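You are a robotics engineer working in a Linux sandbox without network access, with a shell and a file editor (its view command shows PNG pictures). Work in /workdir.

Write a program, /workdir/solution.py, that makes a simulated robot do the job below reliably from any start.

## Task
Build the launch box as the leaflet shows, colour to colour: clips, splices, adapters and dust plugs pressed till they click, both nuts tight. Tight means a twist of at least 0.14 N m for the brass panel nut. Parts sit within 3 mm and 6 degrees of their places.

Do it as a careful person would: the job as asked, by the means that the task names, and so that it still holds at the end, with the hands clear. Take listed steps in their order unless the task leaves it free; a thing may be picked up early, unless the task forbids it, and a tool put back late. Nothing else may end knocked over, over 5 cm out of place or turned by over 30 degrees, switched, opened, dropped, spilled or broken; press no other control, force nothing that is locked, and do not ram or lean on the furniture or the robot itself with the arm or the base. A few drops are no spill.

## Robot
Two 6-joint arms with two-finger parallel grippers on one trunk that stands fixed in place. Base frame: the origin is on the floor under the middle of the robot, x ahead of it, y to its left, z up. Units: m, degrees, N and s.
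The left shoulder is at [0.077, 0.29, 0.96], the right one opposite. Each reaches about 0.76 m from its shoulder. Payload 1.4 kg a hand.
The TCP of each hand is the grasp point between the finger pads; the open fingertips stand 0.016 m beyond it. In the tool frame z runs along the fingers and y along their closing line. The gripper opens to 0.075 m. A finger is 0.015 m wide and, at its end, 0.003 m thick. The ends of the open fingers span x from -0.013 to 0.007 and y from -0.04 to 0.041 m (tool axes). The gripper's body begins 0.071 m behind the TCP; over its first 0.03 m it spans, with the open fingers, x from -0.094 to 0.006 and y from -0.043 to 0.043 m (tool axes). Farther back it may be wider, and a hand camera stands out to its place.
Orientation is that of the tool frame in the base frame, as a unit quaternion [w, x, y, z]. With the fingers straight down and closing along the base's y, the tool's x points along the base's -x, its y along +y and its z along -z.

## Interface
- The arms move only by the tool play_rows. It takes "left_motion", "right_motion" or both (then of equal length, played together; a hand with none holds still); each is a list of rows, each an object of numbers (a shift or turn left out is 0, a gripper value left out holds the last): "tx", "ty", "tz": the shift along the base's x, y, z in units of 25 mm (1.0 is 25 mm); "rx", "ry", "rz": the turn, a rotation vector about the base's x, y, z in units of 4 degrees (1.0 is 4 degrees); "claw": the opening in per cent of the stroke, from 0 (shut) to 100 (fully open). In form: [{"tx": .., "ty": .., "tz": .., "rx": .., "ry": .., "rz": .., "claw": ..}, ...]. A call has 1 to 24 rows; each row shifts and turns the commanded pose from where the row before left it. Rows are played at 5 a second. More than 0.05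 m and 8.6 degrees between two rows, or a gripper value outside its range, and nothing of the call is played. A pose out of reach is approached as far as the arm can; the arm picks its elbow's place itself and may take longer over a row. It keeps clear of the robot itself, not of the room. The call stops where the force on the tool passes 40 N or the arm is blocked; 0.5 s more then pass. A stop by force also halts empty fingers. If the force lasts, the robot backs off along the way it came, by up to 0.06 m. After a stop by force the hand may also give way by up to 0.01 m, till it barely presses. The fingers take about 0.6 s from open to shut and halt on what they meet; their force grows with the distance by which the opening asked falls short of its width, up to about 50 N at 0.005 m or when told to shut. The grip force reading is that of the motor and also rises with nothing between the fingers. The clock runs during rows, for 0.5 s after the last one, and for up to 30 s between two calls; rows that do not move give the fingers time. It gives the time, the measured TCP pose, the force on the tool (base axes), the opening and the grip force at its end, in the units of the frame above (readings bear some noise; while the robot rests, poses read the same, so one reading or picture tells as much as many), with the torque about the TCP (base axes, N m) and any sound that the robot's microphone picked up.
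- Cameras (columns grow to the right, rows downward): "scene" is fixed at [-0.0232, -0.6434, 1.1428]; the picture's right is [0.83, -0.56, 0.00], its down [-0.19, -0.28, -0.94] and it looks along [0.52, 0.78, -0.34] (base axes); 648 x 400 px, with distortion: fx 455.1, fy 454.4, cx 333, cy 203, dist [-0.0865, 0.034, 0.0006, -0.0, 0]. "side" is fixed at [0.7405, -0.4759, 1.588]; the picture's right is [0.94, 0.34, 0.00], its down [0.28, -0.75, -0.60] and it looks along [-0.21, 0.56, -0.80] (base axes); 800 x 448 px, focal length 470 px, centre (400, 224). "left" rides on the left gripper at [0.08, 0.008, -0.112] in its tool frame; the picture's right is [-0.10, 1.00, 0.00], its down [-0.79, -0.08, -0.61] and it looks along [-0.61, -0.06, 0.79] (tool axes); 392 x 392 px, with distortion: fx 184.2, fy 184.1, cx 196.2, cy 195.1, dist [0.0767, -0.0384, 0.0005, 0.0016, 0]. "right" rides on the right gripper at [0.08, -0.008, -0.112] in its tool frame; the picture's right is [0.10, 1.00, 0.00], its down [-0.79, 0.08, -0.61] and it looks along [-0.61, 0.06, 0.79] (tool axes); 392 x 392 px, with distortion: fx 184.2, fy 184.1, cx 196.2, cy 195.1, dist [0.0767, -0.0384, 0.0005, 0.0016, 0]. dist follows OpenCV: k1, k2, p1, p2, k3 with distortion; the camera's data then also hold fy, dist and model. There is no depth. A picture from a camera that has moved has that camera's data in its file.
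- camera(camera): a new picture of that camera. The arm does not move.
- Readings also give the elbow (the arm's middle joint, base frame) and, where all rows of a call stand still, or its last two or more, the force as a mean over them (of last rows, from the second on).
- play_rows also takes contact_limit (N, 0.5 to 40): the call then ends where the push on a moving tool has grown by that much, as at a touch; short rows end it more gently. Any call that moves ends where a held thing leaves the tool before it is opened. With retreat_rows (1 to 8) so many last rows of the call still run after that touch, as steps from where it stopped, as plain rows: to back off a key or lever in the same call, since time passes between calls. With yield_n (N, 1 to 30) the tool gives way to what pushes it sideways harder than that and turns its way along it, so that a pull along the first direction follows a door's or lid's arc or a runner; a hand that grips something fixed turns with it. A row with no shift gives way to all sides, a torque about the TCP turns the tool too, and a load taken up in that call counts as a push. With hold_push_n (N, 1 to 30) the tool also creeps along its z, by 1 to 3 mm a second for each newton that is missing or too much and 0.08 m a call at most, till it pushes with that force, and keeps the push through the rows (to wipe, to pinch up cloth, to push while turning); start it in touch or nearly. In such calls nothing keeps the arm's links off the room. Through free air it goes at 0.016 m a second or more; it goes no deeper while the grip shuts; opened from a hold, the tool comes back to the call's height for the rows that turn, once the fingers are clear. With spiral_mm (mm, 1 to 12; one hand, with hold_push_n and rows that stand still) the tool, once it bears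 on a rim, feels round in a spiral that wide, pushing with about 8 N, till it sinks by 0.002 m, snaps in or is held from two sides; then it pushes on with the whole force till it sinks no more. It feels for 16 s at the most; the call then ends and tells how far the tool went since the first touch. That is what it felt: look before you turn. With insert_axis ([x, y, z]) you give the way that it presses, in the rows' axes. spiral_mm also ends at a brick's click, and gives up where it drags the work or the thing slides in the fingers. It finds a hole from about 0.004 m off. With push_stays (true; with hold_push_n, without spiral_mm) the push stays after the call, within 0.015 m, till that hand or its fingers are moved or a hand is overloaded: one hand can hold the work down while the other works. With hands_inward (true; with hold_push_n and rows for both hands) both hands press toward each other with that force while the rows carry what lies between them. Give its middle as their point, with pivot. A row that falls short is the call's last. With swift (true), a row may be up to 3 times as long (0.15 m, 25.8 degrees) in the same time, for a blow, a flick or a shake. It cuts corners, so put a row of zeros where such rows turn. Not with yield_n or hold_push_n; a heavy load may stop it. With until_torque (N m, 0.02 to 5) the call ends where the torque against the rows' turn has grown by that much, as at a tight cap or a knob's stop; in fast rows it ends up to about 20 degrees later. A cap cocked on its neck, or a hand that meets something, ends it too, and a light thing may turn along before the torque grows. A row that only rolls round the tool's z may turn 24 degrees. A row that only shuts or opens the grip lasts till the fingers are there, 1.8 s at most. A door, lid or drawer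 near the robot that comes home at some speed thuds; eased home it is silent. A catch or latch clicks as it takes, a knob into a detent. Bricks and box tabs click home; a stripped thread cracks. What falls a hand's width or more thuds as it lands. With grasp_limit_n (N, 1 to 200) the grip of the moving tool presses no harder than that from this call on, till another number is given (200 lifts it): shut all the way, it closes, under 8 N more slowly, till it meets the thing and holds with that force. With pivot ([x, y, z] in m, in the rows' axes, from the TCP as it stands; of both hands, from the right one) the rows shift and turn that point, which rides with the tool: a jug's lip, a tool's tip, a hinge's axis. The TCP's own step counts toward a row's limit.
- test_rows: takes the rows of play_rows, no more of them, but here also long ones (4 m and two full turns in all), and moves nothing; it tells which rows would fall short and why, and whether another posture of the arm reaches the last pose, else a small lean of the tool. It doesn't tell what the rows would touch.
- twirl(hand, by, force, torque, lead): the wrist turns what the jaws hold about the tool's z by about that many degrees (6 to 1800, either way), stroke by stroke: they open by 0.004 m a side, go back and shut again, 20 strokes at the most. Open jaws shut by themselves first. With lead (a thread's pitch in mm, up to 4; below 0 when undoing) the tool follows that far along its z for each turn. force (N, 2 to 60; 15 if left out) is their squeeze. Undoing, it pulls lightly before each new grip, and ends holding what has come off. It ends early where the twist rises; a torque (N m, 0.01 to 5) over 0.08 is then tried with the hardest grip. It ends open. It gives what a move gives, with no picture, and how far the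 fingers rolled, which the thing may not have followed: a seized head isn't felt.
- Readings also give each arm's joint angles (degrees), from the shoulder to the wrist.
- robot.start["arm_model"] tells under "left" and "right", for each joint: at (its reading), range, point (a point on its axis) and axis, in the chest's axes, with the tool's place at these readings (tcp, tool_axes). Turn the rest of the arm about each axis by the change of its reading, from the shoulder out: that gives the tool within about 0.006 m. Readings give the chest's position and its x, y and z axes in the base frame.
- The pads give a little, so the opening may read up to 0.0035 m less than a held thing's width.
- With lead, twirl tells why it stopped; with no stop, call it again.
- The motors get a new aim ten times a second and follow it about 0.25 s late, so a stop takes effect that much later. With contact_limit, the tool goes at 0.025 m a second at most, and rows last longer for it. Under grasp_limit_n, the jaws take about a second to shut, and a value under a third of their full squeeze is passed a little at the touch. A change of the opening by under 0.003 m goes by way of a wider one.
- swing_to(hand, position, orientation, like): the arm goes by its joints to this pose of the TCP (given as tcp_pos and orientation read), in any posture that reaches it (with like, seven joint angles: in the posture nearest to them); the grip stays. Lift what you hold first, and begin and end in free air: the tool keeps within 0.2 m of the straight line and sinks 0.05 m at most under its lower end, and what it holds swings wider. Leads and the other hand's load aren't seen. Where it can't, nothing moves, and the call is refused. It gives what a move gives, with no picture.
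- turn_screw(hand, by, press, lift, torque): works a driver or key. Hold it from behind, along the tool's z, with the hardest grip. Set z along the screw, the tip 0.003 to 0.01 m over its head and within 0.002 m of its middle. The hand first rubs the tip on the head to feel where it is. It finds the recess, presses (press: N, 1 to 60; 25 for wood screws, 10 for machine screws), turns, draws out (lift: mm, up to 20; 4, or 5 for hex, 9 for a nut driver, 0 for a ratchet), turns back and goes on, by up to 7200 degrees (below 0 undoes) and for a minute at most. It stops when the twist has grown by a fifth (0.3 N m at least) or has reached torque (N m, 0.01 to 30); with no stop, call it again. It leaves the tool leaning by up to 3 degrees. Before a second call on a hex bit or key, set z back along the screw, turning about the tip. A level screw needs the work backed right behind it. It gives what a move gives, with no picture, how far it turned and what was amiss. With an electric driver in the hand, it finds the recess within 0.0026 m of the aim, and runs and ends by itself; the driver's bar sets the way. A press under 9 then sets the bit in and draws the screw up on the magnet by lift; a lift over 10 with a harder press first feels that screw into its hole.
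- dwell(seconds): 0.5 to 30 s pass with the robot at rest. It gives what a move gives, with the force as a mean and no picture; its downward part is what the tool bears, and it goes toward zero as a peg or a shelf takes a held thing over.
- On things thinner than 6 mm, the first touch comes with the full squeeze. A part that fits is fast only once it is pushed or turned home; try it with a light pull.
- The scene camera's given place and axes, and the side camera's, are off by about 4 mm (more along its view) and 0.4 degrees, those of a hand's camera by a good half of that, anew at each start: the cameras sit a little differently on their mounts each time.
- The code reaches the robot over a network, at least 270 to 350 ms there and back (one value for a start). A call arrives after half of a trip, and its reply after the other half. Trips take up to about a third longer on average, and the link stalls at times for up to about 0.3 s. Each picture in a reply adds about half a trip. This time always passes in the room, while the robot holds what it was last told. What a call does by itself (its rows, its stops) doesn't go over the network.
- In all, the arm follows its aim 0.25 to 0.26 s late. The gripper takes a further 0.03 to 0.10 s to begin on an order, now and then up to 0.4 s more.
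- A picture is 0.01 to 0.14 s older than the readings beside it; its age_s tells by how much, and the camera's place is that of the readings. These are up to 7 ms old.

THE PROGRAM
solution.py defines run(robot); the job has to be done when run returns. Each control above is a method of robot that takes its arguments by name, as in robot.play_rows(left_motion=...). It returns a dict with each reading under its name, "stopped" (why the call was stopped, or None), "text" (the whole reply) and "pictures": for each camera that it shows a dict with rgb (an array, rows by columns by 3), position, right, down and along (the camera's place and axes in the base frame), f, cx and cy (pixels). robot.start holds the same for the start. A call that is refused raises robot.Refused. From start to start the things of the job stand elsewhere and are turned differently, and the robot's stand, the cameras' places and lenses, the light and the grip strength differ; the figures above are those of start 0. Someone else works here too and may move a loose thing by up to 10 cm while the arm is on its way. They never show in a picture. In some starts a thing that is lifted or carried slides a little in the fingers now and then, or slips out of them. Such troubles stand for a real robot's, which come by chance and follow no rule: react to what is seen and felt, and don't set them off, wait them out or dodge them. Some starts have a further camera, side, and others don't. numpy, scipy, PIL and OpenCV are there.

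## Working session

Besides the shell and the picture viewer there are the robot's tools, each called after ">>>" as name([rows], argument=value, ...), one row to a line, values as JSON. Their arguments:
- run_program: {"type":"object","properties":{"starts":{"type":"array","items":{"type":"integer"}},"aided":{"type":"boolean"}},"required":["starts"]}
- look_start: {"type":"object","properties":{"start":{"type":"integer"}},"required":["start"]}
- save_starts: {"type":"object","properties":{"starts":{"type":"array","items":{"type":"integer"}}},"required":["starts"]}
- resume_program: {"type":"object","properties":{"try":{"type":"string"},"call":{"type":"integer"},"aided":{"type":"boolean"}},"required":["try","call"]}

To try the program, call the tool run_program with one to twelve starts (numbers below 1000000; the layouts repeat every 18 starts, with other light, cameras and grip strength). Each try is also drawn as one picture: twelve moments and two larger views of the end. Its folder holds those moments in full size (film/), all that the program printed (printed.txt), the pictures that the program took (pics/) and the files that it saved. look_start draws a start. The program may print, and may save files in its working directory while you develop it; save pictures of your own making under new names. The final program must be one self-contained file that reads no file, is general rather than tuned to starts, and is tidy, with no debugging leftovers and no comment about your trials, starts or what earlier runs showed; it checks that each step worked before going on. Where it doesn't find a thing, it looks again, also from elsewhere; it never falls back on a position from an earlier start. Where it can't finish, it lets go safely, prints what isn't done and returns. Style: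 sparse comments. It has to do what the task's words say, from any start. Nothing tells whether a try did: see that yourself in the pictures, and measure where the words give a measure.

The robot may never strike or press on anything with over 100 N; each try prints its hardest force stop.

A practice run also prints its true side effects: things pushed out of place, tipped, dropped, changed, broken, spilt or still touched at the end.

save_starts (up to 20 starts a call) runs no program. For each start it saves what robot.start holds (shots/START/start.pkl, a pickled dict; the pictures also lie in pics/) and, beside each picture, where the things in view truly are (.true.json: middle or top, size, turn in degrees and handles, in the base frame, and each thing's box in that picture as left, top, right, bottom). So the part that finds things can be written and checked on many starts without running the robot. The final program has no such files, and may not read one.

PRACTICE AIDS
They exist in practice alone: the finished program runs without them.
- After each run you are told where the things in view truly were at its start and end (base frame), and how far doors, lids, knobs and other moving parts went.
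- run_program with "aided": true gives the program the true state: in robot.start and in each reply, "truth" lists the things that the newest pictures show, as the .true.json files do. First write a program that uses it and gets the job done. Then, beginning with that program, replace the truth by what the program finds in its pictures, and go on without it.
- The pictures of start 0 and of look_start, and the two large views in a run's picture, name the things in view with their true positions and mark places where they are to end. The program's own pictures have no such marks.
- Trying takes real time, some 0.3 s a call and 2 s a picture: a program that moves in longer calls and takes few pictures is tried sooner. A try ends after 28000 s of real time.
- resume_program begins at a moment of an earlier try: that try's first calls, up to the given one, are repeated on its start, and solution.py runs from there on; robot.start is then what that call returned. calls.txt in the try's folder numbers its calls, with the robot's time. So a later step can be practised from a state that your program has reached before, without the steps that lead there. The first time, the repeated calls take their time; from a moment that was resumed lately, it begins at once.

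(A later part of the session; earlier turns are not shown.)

```bash
cd /workdir; ls; ls src tmp; cat mk.sh; wc -l src/*.py
```

```text
__pycache__
mk.sh
old
pics
runs
shots
solution.py
src
start0
tmp
src:
a_geom.py
b_vision.py
c_arm.py
d_world.py
e_plan.py
g_job.py

tmp:
a.png
b.png
bundle.py
cal.pkl
casepar.pkl
cls.py
crop.py
dev.py
dims.py
held.py
lay.py
mont.py
ov.py
p1.py
p10.py
p11.py
p2.py
p3.py
p4.py
p5.py
p6.py
p7.py
p8.py
p9.py
plib.py
q.py
show.py
side0.png
side1.png
side2.png
t10.py
t10b.py
t11.py
t12.py
t13.py
t14.py
t15.py
t16.py
t2.py
t3.py
t4.py
t5.py
t6.py
t7.py
t8.py
t9.py
truth.py
x2.py
x3.py
#!/bin/bash
# usage: mk.sh extra files...
cd /workdir; python3 - "$@" <<'P'
import sys,glob
fs=sorted(glob.glob('src/[a-h]_*.py'))+sys.argv[1:]
open('solution.py','w').write('\n\n\n'.join(open(f).read().strip('\n') for f in fs)+'\n')
P
python3 -m py_compile solution.py && wc -l solution.py
  188 src/a_geom.py
  455 src/b_vision.py
  324 src/c_arm.py
  332 src/d_world.py
   78 src/e_plan.py
   74 src/g_job.py
 1451 total
```

```bash
cd /workdir; cat src/a_geom.py src/b_vision.py
```

```text
"""Builds the launch box: spools, hub clips, splices, panel, nuts, adapters, dust plugs.

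The arms calibrate themselves on the case, bring it within upright reach and then fit each part
with an upright hand, aimed by what the hand camera sees of both the part and its seat.
"""
import itertools
from collections import namedtuple

import cv2
import numpy as np
from scipy.spatial import ConvexHull
from scipy.spatial.transform import Rotation

rad = np.radians
norm = np.linalg.norm
MM = 1e-3
UP = np.array([0.0, 0.0, 1.0])
TABLE = 0.74
SIGN = {'left': -1, 'right': 1}


# ---------------------------------------------------------------- geometry

def rot_x(a):
    c, s = np.cos(a), np.sin(a)
    return np.array([[1, 0, 0], [0, c, -s], [0, s, c]])


def rot_y(a):
    c, s = np.cos(a), np.sin(a)
    return np.array([[c, 0, s], [0, 1, 0], [-s, 0, c]])


def rot_z(a):
    c, s = np.cos(a), np.sin(a)
    return np.array([[c, -s, 0], [s, c, 0], [0, 0, 1]])


def rot(v):
    return cv2.Rodrigues(np.array(v, float))[0]


def rotvec(R):
    return Rotation.from_matrix(R).as_rotvec()


def unit(v):
    return v / (norm(v, axis=-1, keepdims=True) + 1e-12)


def wrap(a, period=2 * np.pi):
    return (a + period / 2) % period - period / 2


def pose(R=None, p=(0, 0, 0)):
    T = np.eye(4)
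    T[:3, 3] = p
    if R is not None:
        T[:3, :3] = R
    return T


def flat(x, y, yaw, z=TABLE):
    return pose(rot_z(yaw), (x, y, z))


def inv(T):
    return pose(T[:3, :3].T, -T[:3, :3].T @ T[:3, 3])


def apply(T, X):
    return np.asarray(X) @ T[:3, :3].T + T[:3, 3]


def twist(v):
    return pose(rot(v[3:]), v[:3])


def untwist(T):
    return np.r_[T[:3, 3], rotvec(T[:3, :3])]


def shifted(T, d):
    return pose(T[:3, :3], T[:3, 3] + d)


def turned(T, v, about):
    """T turned by the rotation vector v about a point, both in T's parent frame."""
    return pose(rot(v) @ T[:3, :3], about + rot(v) @ (T[:3, 3] - about))


def yaw_of(T):
    return np.arctan2(T[1, 0], T[0, 0])


def bearing(v):
    return np.arctan2(v[1], v[0])


def tilt_of(T):
    return np.arccos(np.clip(T[2, 2], -1, 1))


def aligning(a, b):
    """The least rotation vector that takes direction a to b."""
    c = np.cross(a, b)
    return unit(c) * np.arctan2(norm(c), np.dot(a, b))


def jacobian(f, x, step):
    y = f(x)
    return y, np.column_stack([(f(x + e * step) - y) / step for e in np.eye(len(x))])


# ---------------------------------------------------------------- kinematics

TOOL = np.array([0.044, 0.0, 0.1663])
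UPPER, FORE, FORE_RISE, WRIST = 0.264, 0.245, 0.06, 0.0739
Q_LOW, Q_HIGH = rad([-110, -40, 19, -88, -88, -118]), rad([110, 118, 170, 88, 88, 118])


def shoulder(side):
    return np.array([0.06, -0.3 * SIGN[side], 0.96])


def chain(side, q):
    """Points on the joint axes, the axes, and the tool's pose."""
    A = rot_z(q[0])
    p0 = shoulder(side)
    p1 = p0 + 0.02 * A[:, 0]
    p2 = p1 + A @ rot_y(q[1]) @ [0, 0, UPPER]
    p3 = p2 + A @ rot_y(q[1] + q[2]) @ [-FORE_RISE, 0, FORE]
    L = A @ rot_y(q[1] + q[2] + q[3])
    p4 = p3 + WRIST * L[:, 2]
    R = L @ rot_x(q[4]) @ rot_z(q[5])
    axes = np.array([UP, A[:, 1], A[:, 1], A[:, 1], L[:, 0], R[:, 2]])
    return np.array([p0, p1, p2, p3, p4, p4]), axes, pose(R, p4 + R @ TOOL)


def forward(side, q):
    return chain(side, q)[2]


def inverse(side, T):
    R = T[:3, :3]
    w = T[:3, 3] - R @ TOOL - shoulder(side)
    q1 = np.arctan2(w[1], w[0])
    M = rot_z(-q1) @ R
    q5 = -np.arcsin(np.clip(M[1, 2], -1, 1))
    pitch = np.arctan2(M[0, 2], M[2, 2]) % (2 * np.pi)
    q6 = yaw_of((rot_y(pitch) @ rot_x(q5)).T @ M)
    r = np.hypot(w[0], w[1]) - 0.02 - WRIST * np.sin(pitch)
    u = w[2] - WRIST * np.cos(pitch)
    fore = np.hypot(FORE, FORE_RISE)
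    c = (r * r + u * u - UPPER ** 2 - fore ** 2) / (2 * UPPER * fore)
    if abs(c) > 1:
        return None
    bend = np.arccos(c)
    q2 = np.arctan2(r, u) - np.arctan2(fore * np.sin(bend), UPPER + fore * c)
    q3 = bend + np.arctan2(FORE_RISE, FORE)
    return np.array([q1, q2, q3, pitch - q2 - q3, q5, q6])


def slack(q):
    """Degrees to the nearest joint limit."""
    return -90.0 if q is None else np.degrees(min((q - Q_LOW).min(), (Q_HIGH - q).min()))


def tool_jacobian(side, q):
    points, axes, T = chain(side, q)
    return np.vstack([np.cross(axes, T[:3, 3] - points).T, axes.T])


def gravity(side, q):
    """Rough torque of the arm's weight on each joint."""
    p, axes, T = chain(side, q)
    centres = np.array([p[0], (p[1] + p[2]) / 2, (p[2] + p[3]) / 2, (p[3] + p[4]) / 2,
                        p[4] + 0.03 * T[:3, 2], p[4] + 0.085 * T[:3, 2]])
    mass = np.array([0, 1.47, 0.98, 0.47, 0.4, 0.7])
    arm = np.cumsum((mass[:, None] * centres)[::-1], 0)[::-1] - np.cumsum(mass[::-1])[::-1, None] * p
    return 9.81 * (axes[:, 1] * arm[:, 0] - axes[:, 0] * arm[:, 1])


def downward(yaw, pitch=0.0):
    """Fingers down, camera behind them as seen along yaw; pitch swings the fingertips ahead."""
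    return rot_z(yaw) @ rot_y(-pitch) @ np.diag([-1.0, 1.0, -1.0])


# ---------------------------------------------------------------- models (sizes in mm)

def box(x, y, z0, z1, dx, dy, colour=''):
    return False, np.array([x, y, (z0 + z1) / 2]) * MM, np.array([dx, dy, z1 - z0]) * MM / 2, colour


def disc(x, y, z0, z1, d, colour=''):
    return (True,) + box(x, y, z0, z1, d, d, colour)[1:]


RGB = dict(table=(95, 98, 104), black=(35, 35, 37), alu=(185, 185, 188), white=(190, 188, 182),
           steel=(150, 150, 155), hole=(60, 60, 64), shade=(70, 68, 64), yellow=(215, 165, 20),
           orange=(215, 80, 25), red=(180, 35, 35), purple=(120, 80, 170), brass=(170, 130, 40),
           blue=(30, 55, 185), green=(40, 130, 55), beige=(200, 170, 115), teal=(45, 155, 165))
HUBS = {'yellow': (-46, 24), 'orange': (46, 24)}
CRADLES = ((-36, -36), (36, -36))
STUDS = ((-88, -14), (88, -14))
PORTS = {'blue': (-54, -38), 'green': (-18, -38), 'beige': (18, -38), 'teal': (54, -38)}
RIM, LEDGE, STUD_TOP, PIN_TOP, PLATE = 54.5, 50.0, 58.0, 38.3, 2.0


def case_solids():
    s = [box(0, 0, 0, 3, 206, 136, 'black'), box(0, -68, 16.5, 39.4, 110.6, 0.05, 'yellow')]
    for e in (-1, 1):
        s += [box(0, e * 66.5, 0, RIM, 206, 3, 'black'), box(e * 101.5, 0, 0, RIM, 3, 136, 'black')]
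    for colour, (x, y) in HUBS.items():
        s += [disc(x, y, 3, 3.3, 40.3, colour), disc(x, y, 3, 27.2, 14.4, colour), disc(x, y, 3, PIN_TOP, 5, 'steel')]
    for x, y in STUDS:
        s += [box(np.sign(x) * 90, y, 0, LEDGE, 20, 20, 'black'), disc(x, y, LEDGE, STUD_TOP, 5, 'steel')]
    for (x0, y), e in itertools.product(CRADLES, (-1, 1)):
        x = x0 + 16.7 * e
        for bx, by, top, dx, dy in ((x, y, 14.2, 11.7, 13.3), (x + 4.6 * e, y, 18.1, 2.5, 13.3),
                                    (x, y - 5.45, 19.5, 11.7, 2.5), (x, y + 5.45, 19.5, 11.7, 2.5)):
            s += [box(bx, by, 3, top, dx, dy, 'shade'), box(bx, by, top, top + 0.02, dx, dy, 'white')]
    return s


def panel_solids():
    top, paint = PLATE, PLATE + 0.02
    s = [box(0, 0, 0, top, 198, 128, 'alu'), box(0, 14, 20, 26.5, 65, 13.3, 'black')]
    for colour, (x, y) in PORTS.items():
        s += [box(x, y, top, paint, 14, 11.6, 'hole')]
        s += [box(x, y + 11 * e, top, paint, 28, 6, colour) for e in (-1, 1)]
    for x, y in STUDS:
        s += [disc(x, y, top, paint, 7.2, 'hole'), disc(np.sign(x) * 26, 14, top, 20, 7.6, 'black')]
    return s


def raised(solids, dz):
    return [(r, c + UP * dz * MM, h, k) for r, c, h, k in solids]


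def rings(solid, n=20):
    """The lower and the upper outline of a solid."""
    is_round, c, h, _ = solid
    a = np.linspace(0, 2 * np.pi, n, endpoint=False)
    ring = np.c_[np.cos(a), np.sin(a), 0 * a] * 1.008 if is_round else [[1, -1, 0], [1, 1, 0], [-1, 1, 0], [-1, -1, 0]]
    return c + ring * h - h[2] * UP, c + ring * h + h[2] * UP


# Slabs from the foot up; 'dark' and 'light' mark a hole's mouth and the splice's cap.
SHAPES = {
    'spool': [disc(0, 0, 0, 2, 56), disc(0, 0, 2, 24, 50, 'none'), disc(0, 0, 24, 26, 56),
              disc(0, 0, 26, 26.02, 16, 'none')],
    'clip': [disc(0, 0, 0, 10.4, 23.7), disc(0, 0, 10.4, 11.7, 21.9)],
    'splice': [box(0, 0, 0, 4.7, 37.8, 6.1), box(0, 0, 4.7, 6.5, 30, 5.2, 'light')],
    'nut': [disc(0, 0, 0, 1.3, 15.5), disc(0, 0, 1.3, 7, 11), disc(0, 0, 7, 16.5, 21.2), disc(0, 0, 16.5, 17.7, 18.5)],
    'adapter': [box(0, 0, 0, 11, 13.2, 10.8), box(0, 0, 11, 13.4, 22, 10.9), box(0, 0, 13.4, 25.6, 13.1, 11.2),
                box(0, 0, 24.8, 24.82, 9, 7.2, 'dark')],
    'plug': [box(0, 0, 0, 8, 9, 7), box(0, 0, 8, 9.5, 13, 10.7), box(0, 0, 9.5, 20.3, 11.3, 5.7)],
}


class Solids:
    """Upright boxes and cylinders in one frame."""

    def __init__(self, solids):
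        self.solids = solids
        self.round = np.array([s[0] for s in solids])
        self.mid = np.array([s[1] for s in solids])
        self.half = np.array([s[2] for s in solids])
        X = np.vstack([np.vstack(rings(s)) for s in solids])
        self.hull = X[ConvexHull(X).vertices]
        self.size = np.ptp(self.hull, axis=0)
        self.middle = UP * self.hull[:, 2].max() / 2
        self.radius = norm(self.hull - self.middle, axis=1).max()

    def distances(self, X):
        """Signed distance of each point from the nearest solid."""
        d = abs(X[:, None] - self.mid) - self.half
        d[:, self.round, :2] = (norm(X[:, None, :2] - self.mid[self.round, :2], axis=2)
                                - self.half[self.round, 0])[..., None] * [1, 0] - [0, 1]
        return (norm(np.maximum(d, 0), axis=2) + np.minimum(d.max(2), 0)).min(1)

    def cast(self, eye, rays):
        """Distance to and index of the first solid on each ray (-1: none)."""
        rel = self.mid - eye
        i, k = np.nonzero((rel ** 2).sum(1) - (rays @ rel.T) ** 2 < (self.half ** 2).sum(1))
        d, c, h = np.where(abs(rays[i]) < 1e-9, 1e-9, rays[i]), rel[k], self.half[k]
        near, far = (c - np.sign(d) * h) / d, (c + np.sign(d) * h) / d
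        r = self.round[k]
        a, b = (d[r, :2] ** 2).sum(1), (d[r, :2] * c[r, :2]).sum(1)
        q = b * b - a * ((c[r, :2] ** 2).sum(1) - h[r, 0] ** 2)
        root = np.sqrt(np.maximum(q, 0))
        near[r, :2] = np.where(q > 0, (b - root) / a, np.inf)[:, None]
        far[r, :2] = ((b + root) / a)[:, None]
        t = near.max(1)
        hit = np.flatnonzero((t < far.min(1)) & (t > 0))
        hit = hit[np.argsort(-t[hit])]
        dist, index = np.full(len(rays), np.inf), np.full(len(rays), -1)
        dist[i[hit]], index[i[hit]] = t[hit], k[hit]
        return dist, index


class Model(Solids):
    """Case or panel, for edge fitting. The others give no edges but may hide some or lie behind them."""

    def __init__(self, solids, others=()):
        super().__init__([*solids, *others])
        self.own = solids
        self.rgb = np.array([RGB[s[3]] for s in self.solids] + [RGB['table']], float)
        self.paint = [s for s in solids if s[3] in CLASS]
        self.fixed = self.fixed_edges()

    @staticmethod
    def along(a, b):
        n = int(np.clip(norm(b - a) / 0.0025, 2, 30))
        return np.c_[a + (b - a) * (np.arange(n)[:, None] + 1) / (n + 1), np.tile(unit(b - a), (n, 1))]

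    def fixed_edges(self):
        out = []
        for is_round, c, h, _ in self.own:
            ends = [(1,) if v < 1e-4 else (-1, 1) for v in h]
            if is_round:
                a = np.linspace(0, 2 * np.pi, int(np.clip(2500 * h[0], 10, 40)), endpoint=False)
                ring = np.c_[np.cos(a), np.sin(a), 0 * a]
                out += [np.c_[c + h[0] * ring + e * h[2] * UP, np.cross(UP, ring)] for e in ends[2]]
                continue
            for i in np.flatnonzero(h >= MM):
                j, k = (i + 1) % 3, (i + 2) % 3
                E = np.diag(h)
                for m in (c + a * E[j] + b * E[k] for a in ends[j] for b in ends[k]):
                    out.append(self.along(m - E[i], m + E[i]))
        return np.vstack(out)

    def edges(self, eye):
        """Points on the edges with their tangents."""
        out = [self.fixed]
        for is_round, c, h, _ in self.own:
            e = (eye - c)[:2]
            if is_round and h[2] > MM and norm(e) > h[0]:
                for a in np.arctan2(e[1], e[0]) + np.array([-1, 1]) * np.arccos(h[0] / norm(e)):
                    m = c + h[0] * np.array([np.cos(a), np.sin(a), 0])
                    out.append(self.along(m - h[2] * UP, m + h[2] * UP))
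        out = np.vstack(out)
        return out[:, :3], out[:, 3:]


# ---------------------------------------------------------------- pictures

RED, ORANGE, WARM, GREEN, TEAL, BLUE, PURPLE = range(1, 8)
# Hue range in degrees and least saturation of each class; brass, beige and yellow share one.
HUES = {RED: (-20, 9, 0.4), ORANGE: (9, 29, 0.45), WARM: (29, 66, 0.2), GREEN: (100, 150, 0.3),
        TEAL: (165, 205, 0.3), BLUE: (215, 250, 0.5), PURPLE: (255, 295, 0.2)}
CLASS = dict(red=RED, orange=ORANGE, yellow=WARM, brass=WARM, beige=WARM, green=GREEN, teal=TEAL,
             blue=BLUE, purple=PURPLE)


def grown(mask, n):
    return cv2.dilate(np.uint8(mask), np.ones((2 * n + 1, 2 * n + 1), np.uint8)) > 0


def hue_saturation(rgb):
    a, b = rgb @ [0.816, -0.408, -0.408], rgb @ [0, 0.707, -0.707]
    return (np.degrees(np.arctan2(b, a)) + 40) % 360 - 40, np.hypot(a, b) / (rgb.mean(-1) + 6)


def classify(rgb):
    """The picture balanced on its greys, and each pixel's colour class (0: none)."""
    few = rgb[::4, ::4].reshape(-1, 3)
    grey = few[(hue_saturation(few)[1] < 0.16) & (abs(few.mean(1) - 125) < 65)]
    if len(grey) > 100:
        rgb = rgb / np.median(grey / grey.mean(1, keepdims=True), axis=0)
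    hue, saturation = hue_saturation(rgb)
    classes = np.zeros(hue.shape, np.uint8)
    for k, (low, high, least) in HUES.items():
        classes[(hue >= low) & (hue < high) & (saturation > least) & (saturation * rgb.mean(-1) > 12)] = k
    return rgb, classes


class Blob(namedtuple('Blob', 'hue pixels eye ray angle saturation whole')):
    """A patch of colour; angle is the solid angle that it fills."""

    def at_height(self, z):
        return self.eye + self.ray * (z - self.eye[2]) / min(self.ray[2], -1e-3)

    def miss(self, X):
        return norm(np.cross(self.ray, X - self.eye))

    def area(self, X):
        return self.angle * norm(X - self.eye) ** 2


class View:
    """One picture. T is the camera's pose; hand marks the gripper, hidden all that edge fits skip."""

    def __init__(self, pic):
        self.rgb = np.asarray(pic['rgb'], np.float32)[..., :3]
        self.size = np.array(self.rgb.shape[1::-1])
        self.f = np.array([pic['f'], pic.get('fy') or pic['f']], float)
        self.c = np.array([pic['cx'], pic['cy']], float)
        self.k = np.zeros(5) if pic.get('dist') is None else np.array(pic['dist'], float)
        U, _, Vt = np.linalg.svd(np.column_stack([pic['right'], pic['down'], pic['along']]))
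        self.T = pose(U @ Vt, pic['position'])
        self.hand = self.hidden = np.zeros(self.rgb.shape[:2], bool)
        self.balanced, self.colours = classify(self.rgb)

    def distort(self, n):
        x, y = n[..., 0], n[..., 1]
        r = np.minimum(x * x + y * y, 2.2)
        k1, k2, p1, p2, k3 = self.k
        g = 1 + r * (k1 + r * (k2 + r * k3))
        return np.stack([x * g + 2 * p1 * x * y + p2 * (r + 2 * x * x),
                         y * g + 2 * p2 * x * y + p1 * (r + 2 * y * y)], -1)

    def project(self, X):
        return self.distort(np.clip(X[..., :2] / np.maximum(X[..., 2:], 1e-3), -4, 4)) * self.f + self.c

    def pixel(self, X):
        return self.project(apply(inv(self.T), X))

    def rays(self, uv):
        d = (np.asarray(uv, float) - self.c) / self.f
        n = d.copy()
        for _ in range(6):
            n += d - self.distort(n)
        return unit(np.concatenate([n, np.ones_like(n[..., :1])], -1))

    def shows(self, uv, margin=3):
        inside = (uv >= margin).all(-1) & (uv <= self.size - 1 - margin).all(-1)
        ij = np.int32(np.clip(uv + 0.5, 0, self.size - 1))
        return inside & ~self.hidden[ij[..., 1], ij[..., 0]]

    def sample(self, uv):
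        uv = uv.astype(np.float32)
        return cv2.remap(self.rgb, uv[..., 0], uv[..., 1], cv2.INTER_CUBIC, borderMode=cv2.BORDER_REPLICATE)

    def covered(self, pieces, grow=0):
        """Mask of the convex hulls of sets of points."""
        mask, camera = np.zeros(self.hidden.shape, np.uint8), inv(self.T)
        for X in pieces:
            X = apply(camera, X)
            X = X[X[:, 2] > 0.01]
            if len(X) > 2:
                cv2.fillConvexPoly(mask, cv2.convexHull(np.int32(self.project(X) * 8)), 1, shift=3)
        return grown(mask, grow)

    def blobs(self, hue, skip=False):
        """Patches of one colour class, largest first."""
        own = (self.colours == hue) & ~(self.hand | skip)
        count, labels = cv2.connectedComponents(np.uint8(grown(own, 1)))
        rows, columns = np.nonzero(own)
        label, beside_hand, out = labels[rows, columns], grown(self.hand, 1), []
        for k in np.flatnonzero(np.bincount(label, minlength=count) >= 10):
            uv = np.c_[columns, rows][label == k]
            ray, at = self.rays(uv.mean(0)), tuple(uv.T[::-1])
            whole = (uv > 0).all() and (uv < self.size - 1).all() and not beside_hand[at].any()
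            out.append(Blob(hue, uv, self.T[:3, 3], self.T[:3, :3] @ ray, len(uv) * ray[2] ** 3 / self.f.prod(),
                            np.median(hue_saturation(self.balanced[at])[1]), whole))
        return sorted(out, key=lambda b: -b.angle)


def visible_edges(view, model, M):
    """Edge points of a model at M (in the camera's frame), with image normals and colour steps."""
    eye = inv(M)[:3, 3]
    P, T = model.edges(eye)
    X = apply(M, P)
    keep = (X[:, 2] > 0.03) & view.shows(view.project(X))
    P, T = P[keep], T[keep]
    keep = model.cast(eye, unit(P - eye))[0] > norm(P - eye, axis=1) - 0.4 * MM
    P, T = P[keep], T[keep]
    uv = view.project(apply(M, P))
    N = unit(view.project(apply(M, P + T * 1e-4)) - uv)[:, ::-1] * [-1, 1]
    beside = uv + N * np.array([-1.4, -0.3, 0.3, 1.4])[:, None, None]
    rgb = model.rgb[model.cast(eye, view.rays(beside.reshape(-1, 2)) @ M[:3, :3])[1]].reshape(4, -1, 3)
    keep = (rgb[1] != rgb[2]).any(1) & (rgb[0] == rgb[1]).all(1) & (rgb[2] == rgb[3]).all(1)
    return P[keep], N[keep], unit(rgb[2] - rgb[1])[keep]


def match_edges(view, uv, N, step, reach):
    """The nearest strong colour step along each normal, and a weight for it."""
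    s = np.arange(-reach - 0.75, reach + 0.76, 0.25)
    line = uv[:, None] + N[:, None] * s[:, None]
    side = N[:, None, ::-1] * [0.7, -0.7]
    g = np.einsum('nsc,nc->ns', sum(view.sample(line + e * side) for e in (-1, 0, 1)) / 3, step)
    g, s = g[:, 4:] - g[:, :-4], s[3:-3]
    peak = (g[:, 1:-1] >= g[:, :-2]) & (g[:, 1:-1] > g[:, 2:])
    j = (g[:, 1:-1] * peak * np.exp(-0.5 * (s / reach) ** 2)).argmax(1)
    i = np.arange(len(uv))
    a, b, c = g[i, j], g[i, j + 1], g[i, j + 2]
    good = peak[i, j] & (b > 7)
    offset = np.where(good, s[j] + 0.125 * (a - c) / np.minimum(a - 2 * b + c, -1e-6), 0)
    return uv + N * offset[:, None], good * np.clip(b / 30, 0, 1)


def fit_edges(view, model, M, reaches, spread, least):
    """Refines M. Returns it with the share of edges met and the information on its twist."""
    start, prior = M, np.diag((0.3 / np.array(spread)) ** 2)
    for n, reach in enumerate(reaches):
        if n % 2 == 0 or n == len(reaches) - 1:
            P, N, step = visible_edges(view, model, M)
        if len(P) < 25:
            return M, 0.0, prior
        found, weight = match_edges(view, view.project(apply(M, P)), N, step, reach)
        for _ in range(3):
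            r, J = jacobian(lambda v: ((view.project(apply(M @ twist(v), P)) - found) * N).sum(1), np.zeros(6), 1e-5)
            w = weight / (1 + (r / (0.15 * reach)) ** 2)
            H = J.T @ (J * w[:, None])
            M = M @ twist(-np.linalg.solve(H + prior, J.T @ (w * r) + prior @ untwist(inv(start) @ M)))
    return M, np.sum((weight > 0) & (abs(r) < 0.6)) / max(len(r), least), H + prior


# ---------------------------------------------------------------- small parts in pictures

def slab_faces(solid):
    """Faces of a slab: corner points, outward normal, and the shading channels that they feed."""
    _, c, h, mark = solid
    low, high = rings(solid)
    faces = [(high, UP), (low, -UP)]
    if h[2] > 1e-4:
        faces += [(np.array([low[i - 1], low[i], high[i], high[i - 1]]), unit((low[i - 1] + high[i]) / 2 - c))
                  for i in range(len(low))]
    out = []
    for points, n in faces:
        feed = np.r_[n ** 2, 0] * (mark != 'none')
        if mark == 'dark' or mark == 'light' and n[2] > 0:
            feed = np.array([0, 0, 0, 1.0])
        out.append((points, n, tuple(255.0 * feed)))
    return out


class Shape(Solids):
    """A small part as a stack of slabs, drawn as coverage maps for its differently lit faces."""
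    FINE = 5

    def __init__(self, slabs, matt=0.5):
        super().__init__(slabs)
        self.matt, self.lathed = matt, slabs[0][0]
        self.light = any(s[3] == 'light' for s in slabs)
        faces = [(s[1][2], f) for s in slabs for f in slab_faces(s)]
        self.level = np.array([z for z, _ in faces])
        self.span = np.array([s[2][2] + (s[2][2] < 1e-4) * 2 * MM for s in slabs for _ in slab_faces(s)])
        self.points = np.vstack([f[0] for _, f in faces])
        self.ends = np.cumsum([0] + [len(f[0]) for _, f in faces])
        self.normals = np.array([f[1] for _, f in faces])
        self.feeds = [f[2] for _, f in faces]

    def sides(self):
        """The orientations in which the part can lie on its side, with its top toward x."""
        out, a = [], rad(np.arange(50, 131))
        for axis in range(1 if self.lathed else 2):
            height = ((self.hull - self.middle)[:, [axis, 2]] @ [np.sin(a), -np.cos(a)]).max(0)
            out += [rot_y(a[i]) @ rot_z(-axis * np.pi / 2) for i in range(12, 69) if height[i - 12:i + 13].argmin() == 12]
        return out

    def draw(self, view, M, corner, size):
        eye = inv(M)[:3, 3]
        uv = np.int32(((view.project(apply(M, self.points)) - corner + 0.5) * self.FINE - 0.5) * 16)
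        canvas = np.zeros((size[1] * self.FINE, size[0] * self.FINE, 4), np.uint8)
        front = np.flatnonzero(((eye - self.points[self.ends[:-1]]) * self.normals).sum(1) > 0)
        for i in front[np.argsort((self.span - abs(self.level - eye[2]))[front], kind='stable')]:
            cv2.fillConvexPoly(canvas, uv[self.ends[i]:self.ends[i + 1]], self.feeds[i], shift=4)
        return np.float32(cv2.resize(canvas, tuple(int(v) for v in size), interpolation=cv2.INTER_AREA)) / 255


class Patch:
    """The pixels round a part, reduced to how much of the part's colour each one holds."""

    def __init__(self, view, hue, centre, radius, screened, alike):
        """The part may be covered where screened, and other things of its colour may show where alike."""
        self.view, self.camera = view, inv(view.T)
        X = apply(self.camera, centre)
        uv = view.project(X)
        reach = np.ptp(view.project(X + radius * np.r_[np.eye(3), -np.eye(3)]), axis=0) / 2 + 4
        self.corner = np.int32(np.clip(uv - reach, 0, view.size - 8))
        self.size = np.int32(np.clip(uv + reach + 1, self.corner + 8, view.size)) - self.corner
        window = np.s_[self.corner[1]:self.corner[1] + self.size[1], self.corner[0]:self.corner[0] + self.size[0]]
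        rgb, classes = view.balanced[window], view.colours[window]
        own = classes == hue
        self.use = ~grown((classes > 0) & ~grown(own, 2), 1)
        screened, alike = screened[window], alike[window]
        own &= self.use & ~alike
        self.floor, self.ceiling = np.where(alike, 0, -9)[self.use], np.where(screened, 0, 9)[self.use]
        self.clear = ~(screened | alike)[self.use]
        self.count = int(own.sum())
        mean = rgb[own].mean(0) if self.count else np.array(RGB[next(k for k in CLASS if CLASS[k] == hue)], float)
        tint, light = rgb @ unit(mean - mean.mean()), rgb @ [0.299, 0.587, 0.114]
        self.inner = ~(grown(~own, 1) | screened)
        self.tint = tint[self.use] / (np.percentile(tint[own], 80) if self.count else 60)
        self.light = np.float32(light / (np.percentile(light[own], 65) if self.count else 100))

    def misfit(self, shape, T):
        """Residuals of the part at T: its outline in the blurred colour, its faces in the brightness."""
        faces = cv2.GaussianBlur(shape.draw(self.view, self.camera @ T, self.corner, self.size), (3, 3), 0.45)
        cover = faces.sum(2)
        solid = cover ** 6 * self.use + 1e-6
        around = cv2.GaussianBlur(solid * self.light, (5, 5), 0.8) / cv2.GaussianBlur(solid, (5, 5), 0.8)
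        lit = cover * (solid * self.light + (1 - solid) * around)
        B = cv2.GaussianBlur(np.dstack([cover, faces[..., 3], lit]), (7, 7), 1.15)[self.use]
        expect = np.array([0.9, 0, 0] if shape.light else [0.2, 0, 0.75])
        a = np.linalg.solve(B.T * self.clear @ B + 3 * np.eye(3), B.T * self.clear @ self.tint + 3 * expect)
        a *= max(1.0, 0.7 / max(a[0] + a[2], 0.1))
        C, light = faces[self.inner], self.light[self.inner]
        expect = np.r_[0.6 + 0.45 * T[2, :3] ** 2, 1.3 if shape.light else 0.4]
        b = np.linalg.solve(C.T @ C + np.eye(4), C.T @ light + expect)
        b[3] = max(b[3], 1.5 * b[:3].mean()) if shape.light else min(b[3], 0.8 * b[:3].mean())
        return np.r_[np.clip(B @ a - self.tint, self.floor, self.ceiling), shape.matt * (C @ b - cover[self.inner] * light)]


def refine(residual, x, step, rounds=6):
    """Gauss-Newton with central differences; returns the parameters and the sum of squares."""
    r = residual(x)
    for _ in range(rounds):
        J = np.column_stack([(residual(x + e) - residual(x - e)) / 2 for e in np.diag(step)])
        d = -np.linalg.solve(J.T @ J + 1e-3 * np.eye(len(x)), J.T @ r)
        d /= max(1.0, abs(d).max() / 8)
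        for gain in (1.0, 0.4):
            trial = residual(x + gain * d * step)
            if trial @ trial < r @ r:
                x, r = x + gain * d * step, trial
                break
        else:
            break
        if abs(d).max() < 0.15:
            break
    return x, float(r @ r)


SHAPE = {kind: Shape(slabs, 0.05 if kind == 'nut' else 0.4) for kind, slabs in SHAPES.items()}


def fit_part(shape, patches, T, freedom, spread, rounds=6):
    """Fits a part's pose. Each row of freedom is a shift and a turn about its middle, with its spread."""
    middle, freedom, spread = apply(T, shape.middle), np.asarray(freedom, float), np.asarray(spread, float)

    def at(x):
        v = x @ freedom
        return shifted(turned(T, v[3:], middle), v[:3])

    def residual(x):
        return np.concatenate([p.misfit(shape, at(x)) for p in patches] + [0.3 * x / spread])

    step = np.where(norm(freedom[:, :3], axis=1) > 0, 0.35 * MM, rad(2.5))
    x, cost = refine(residual, np.zeros(len(step)), step, rounds)
    return at(x), cost / max(1, sum(p.count for p in patches))
```

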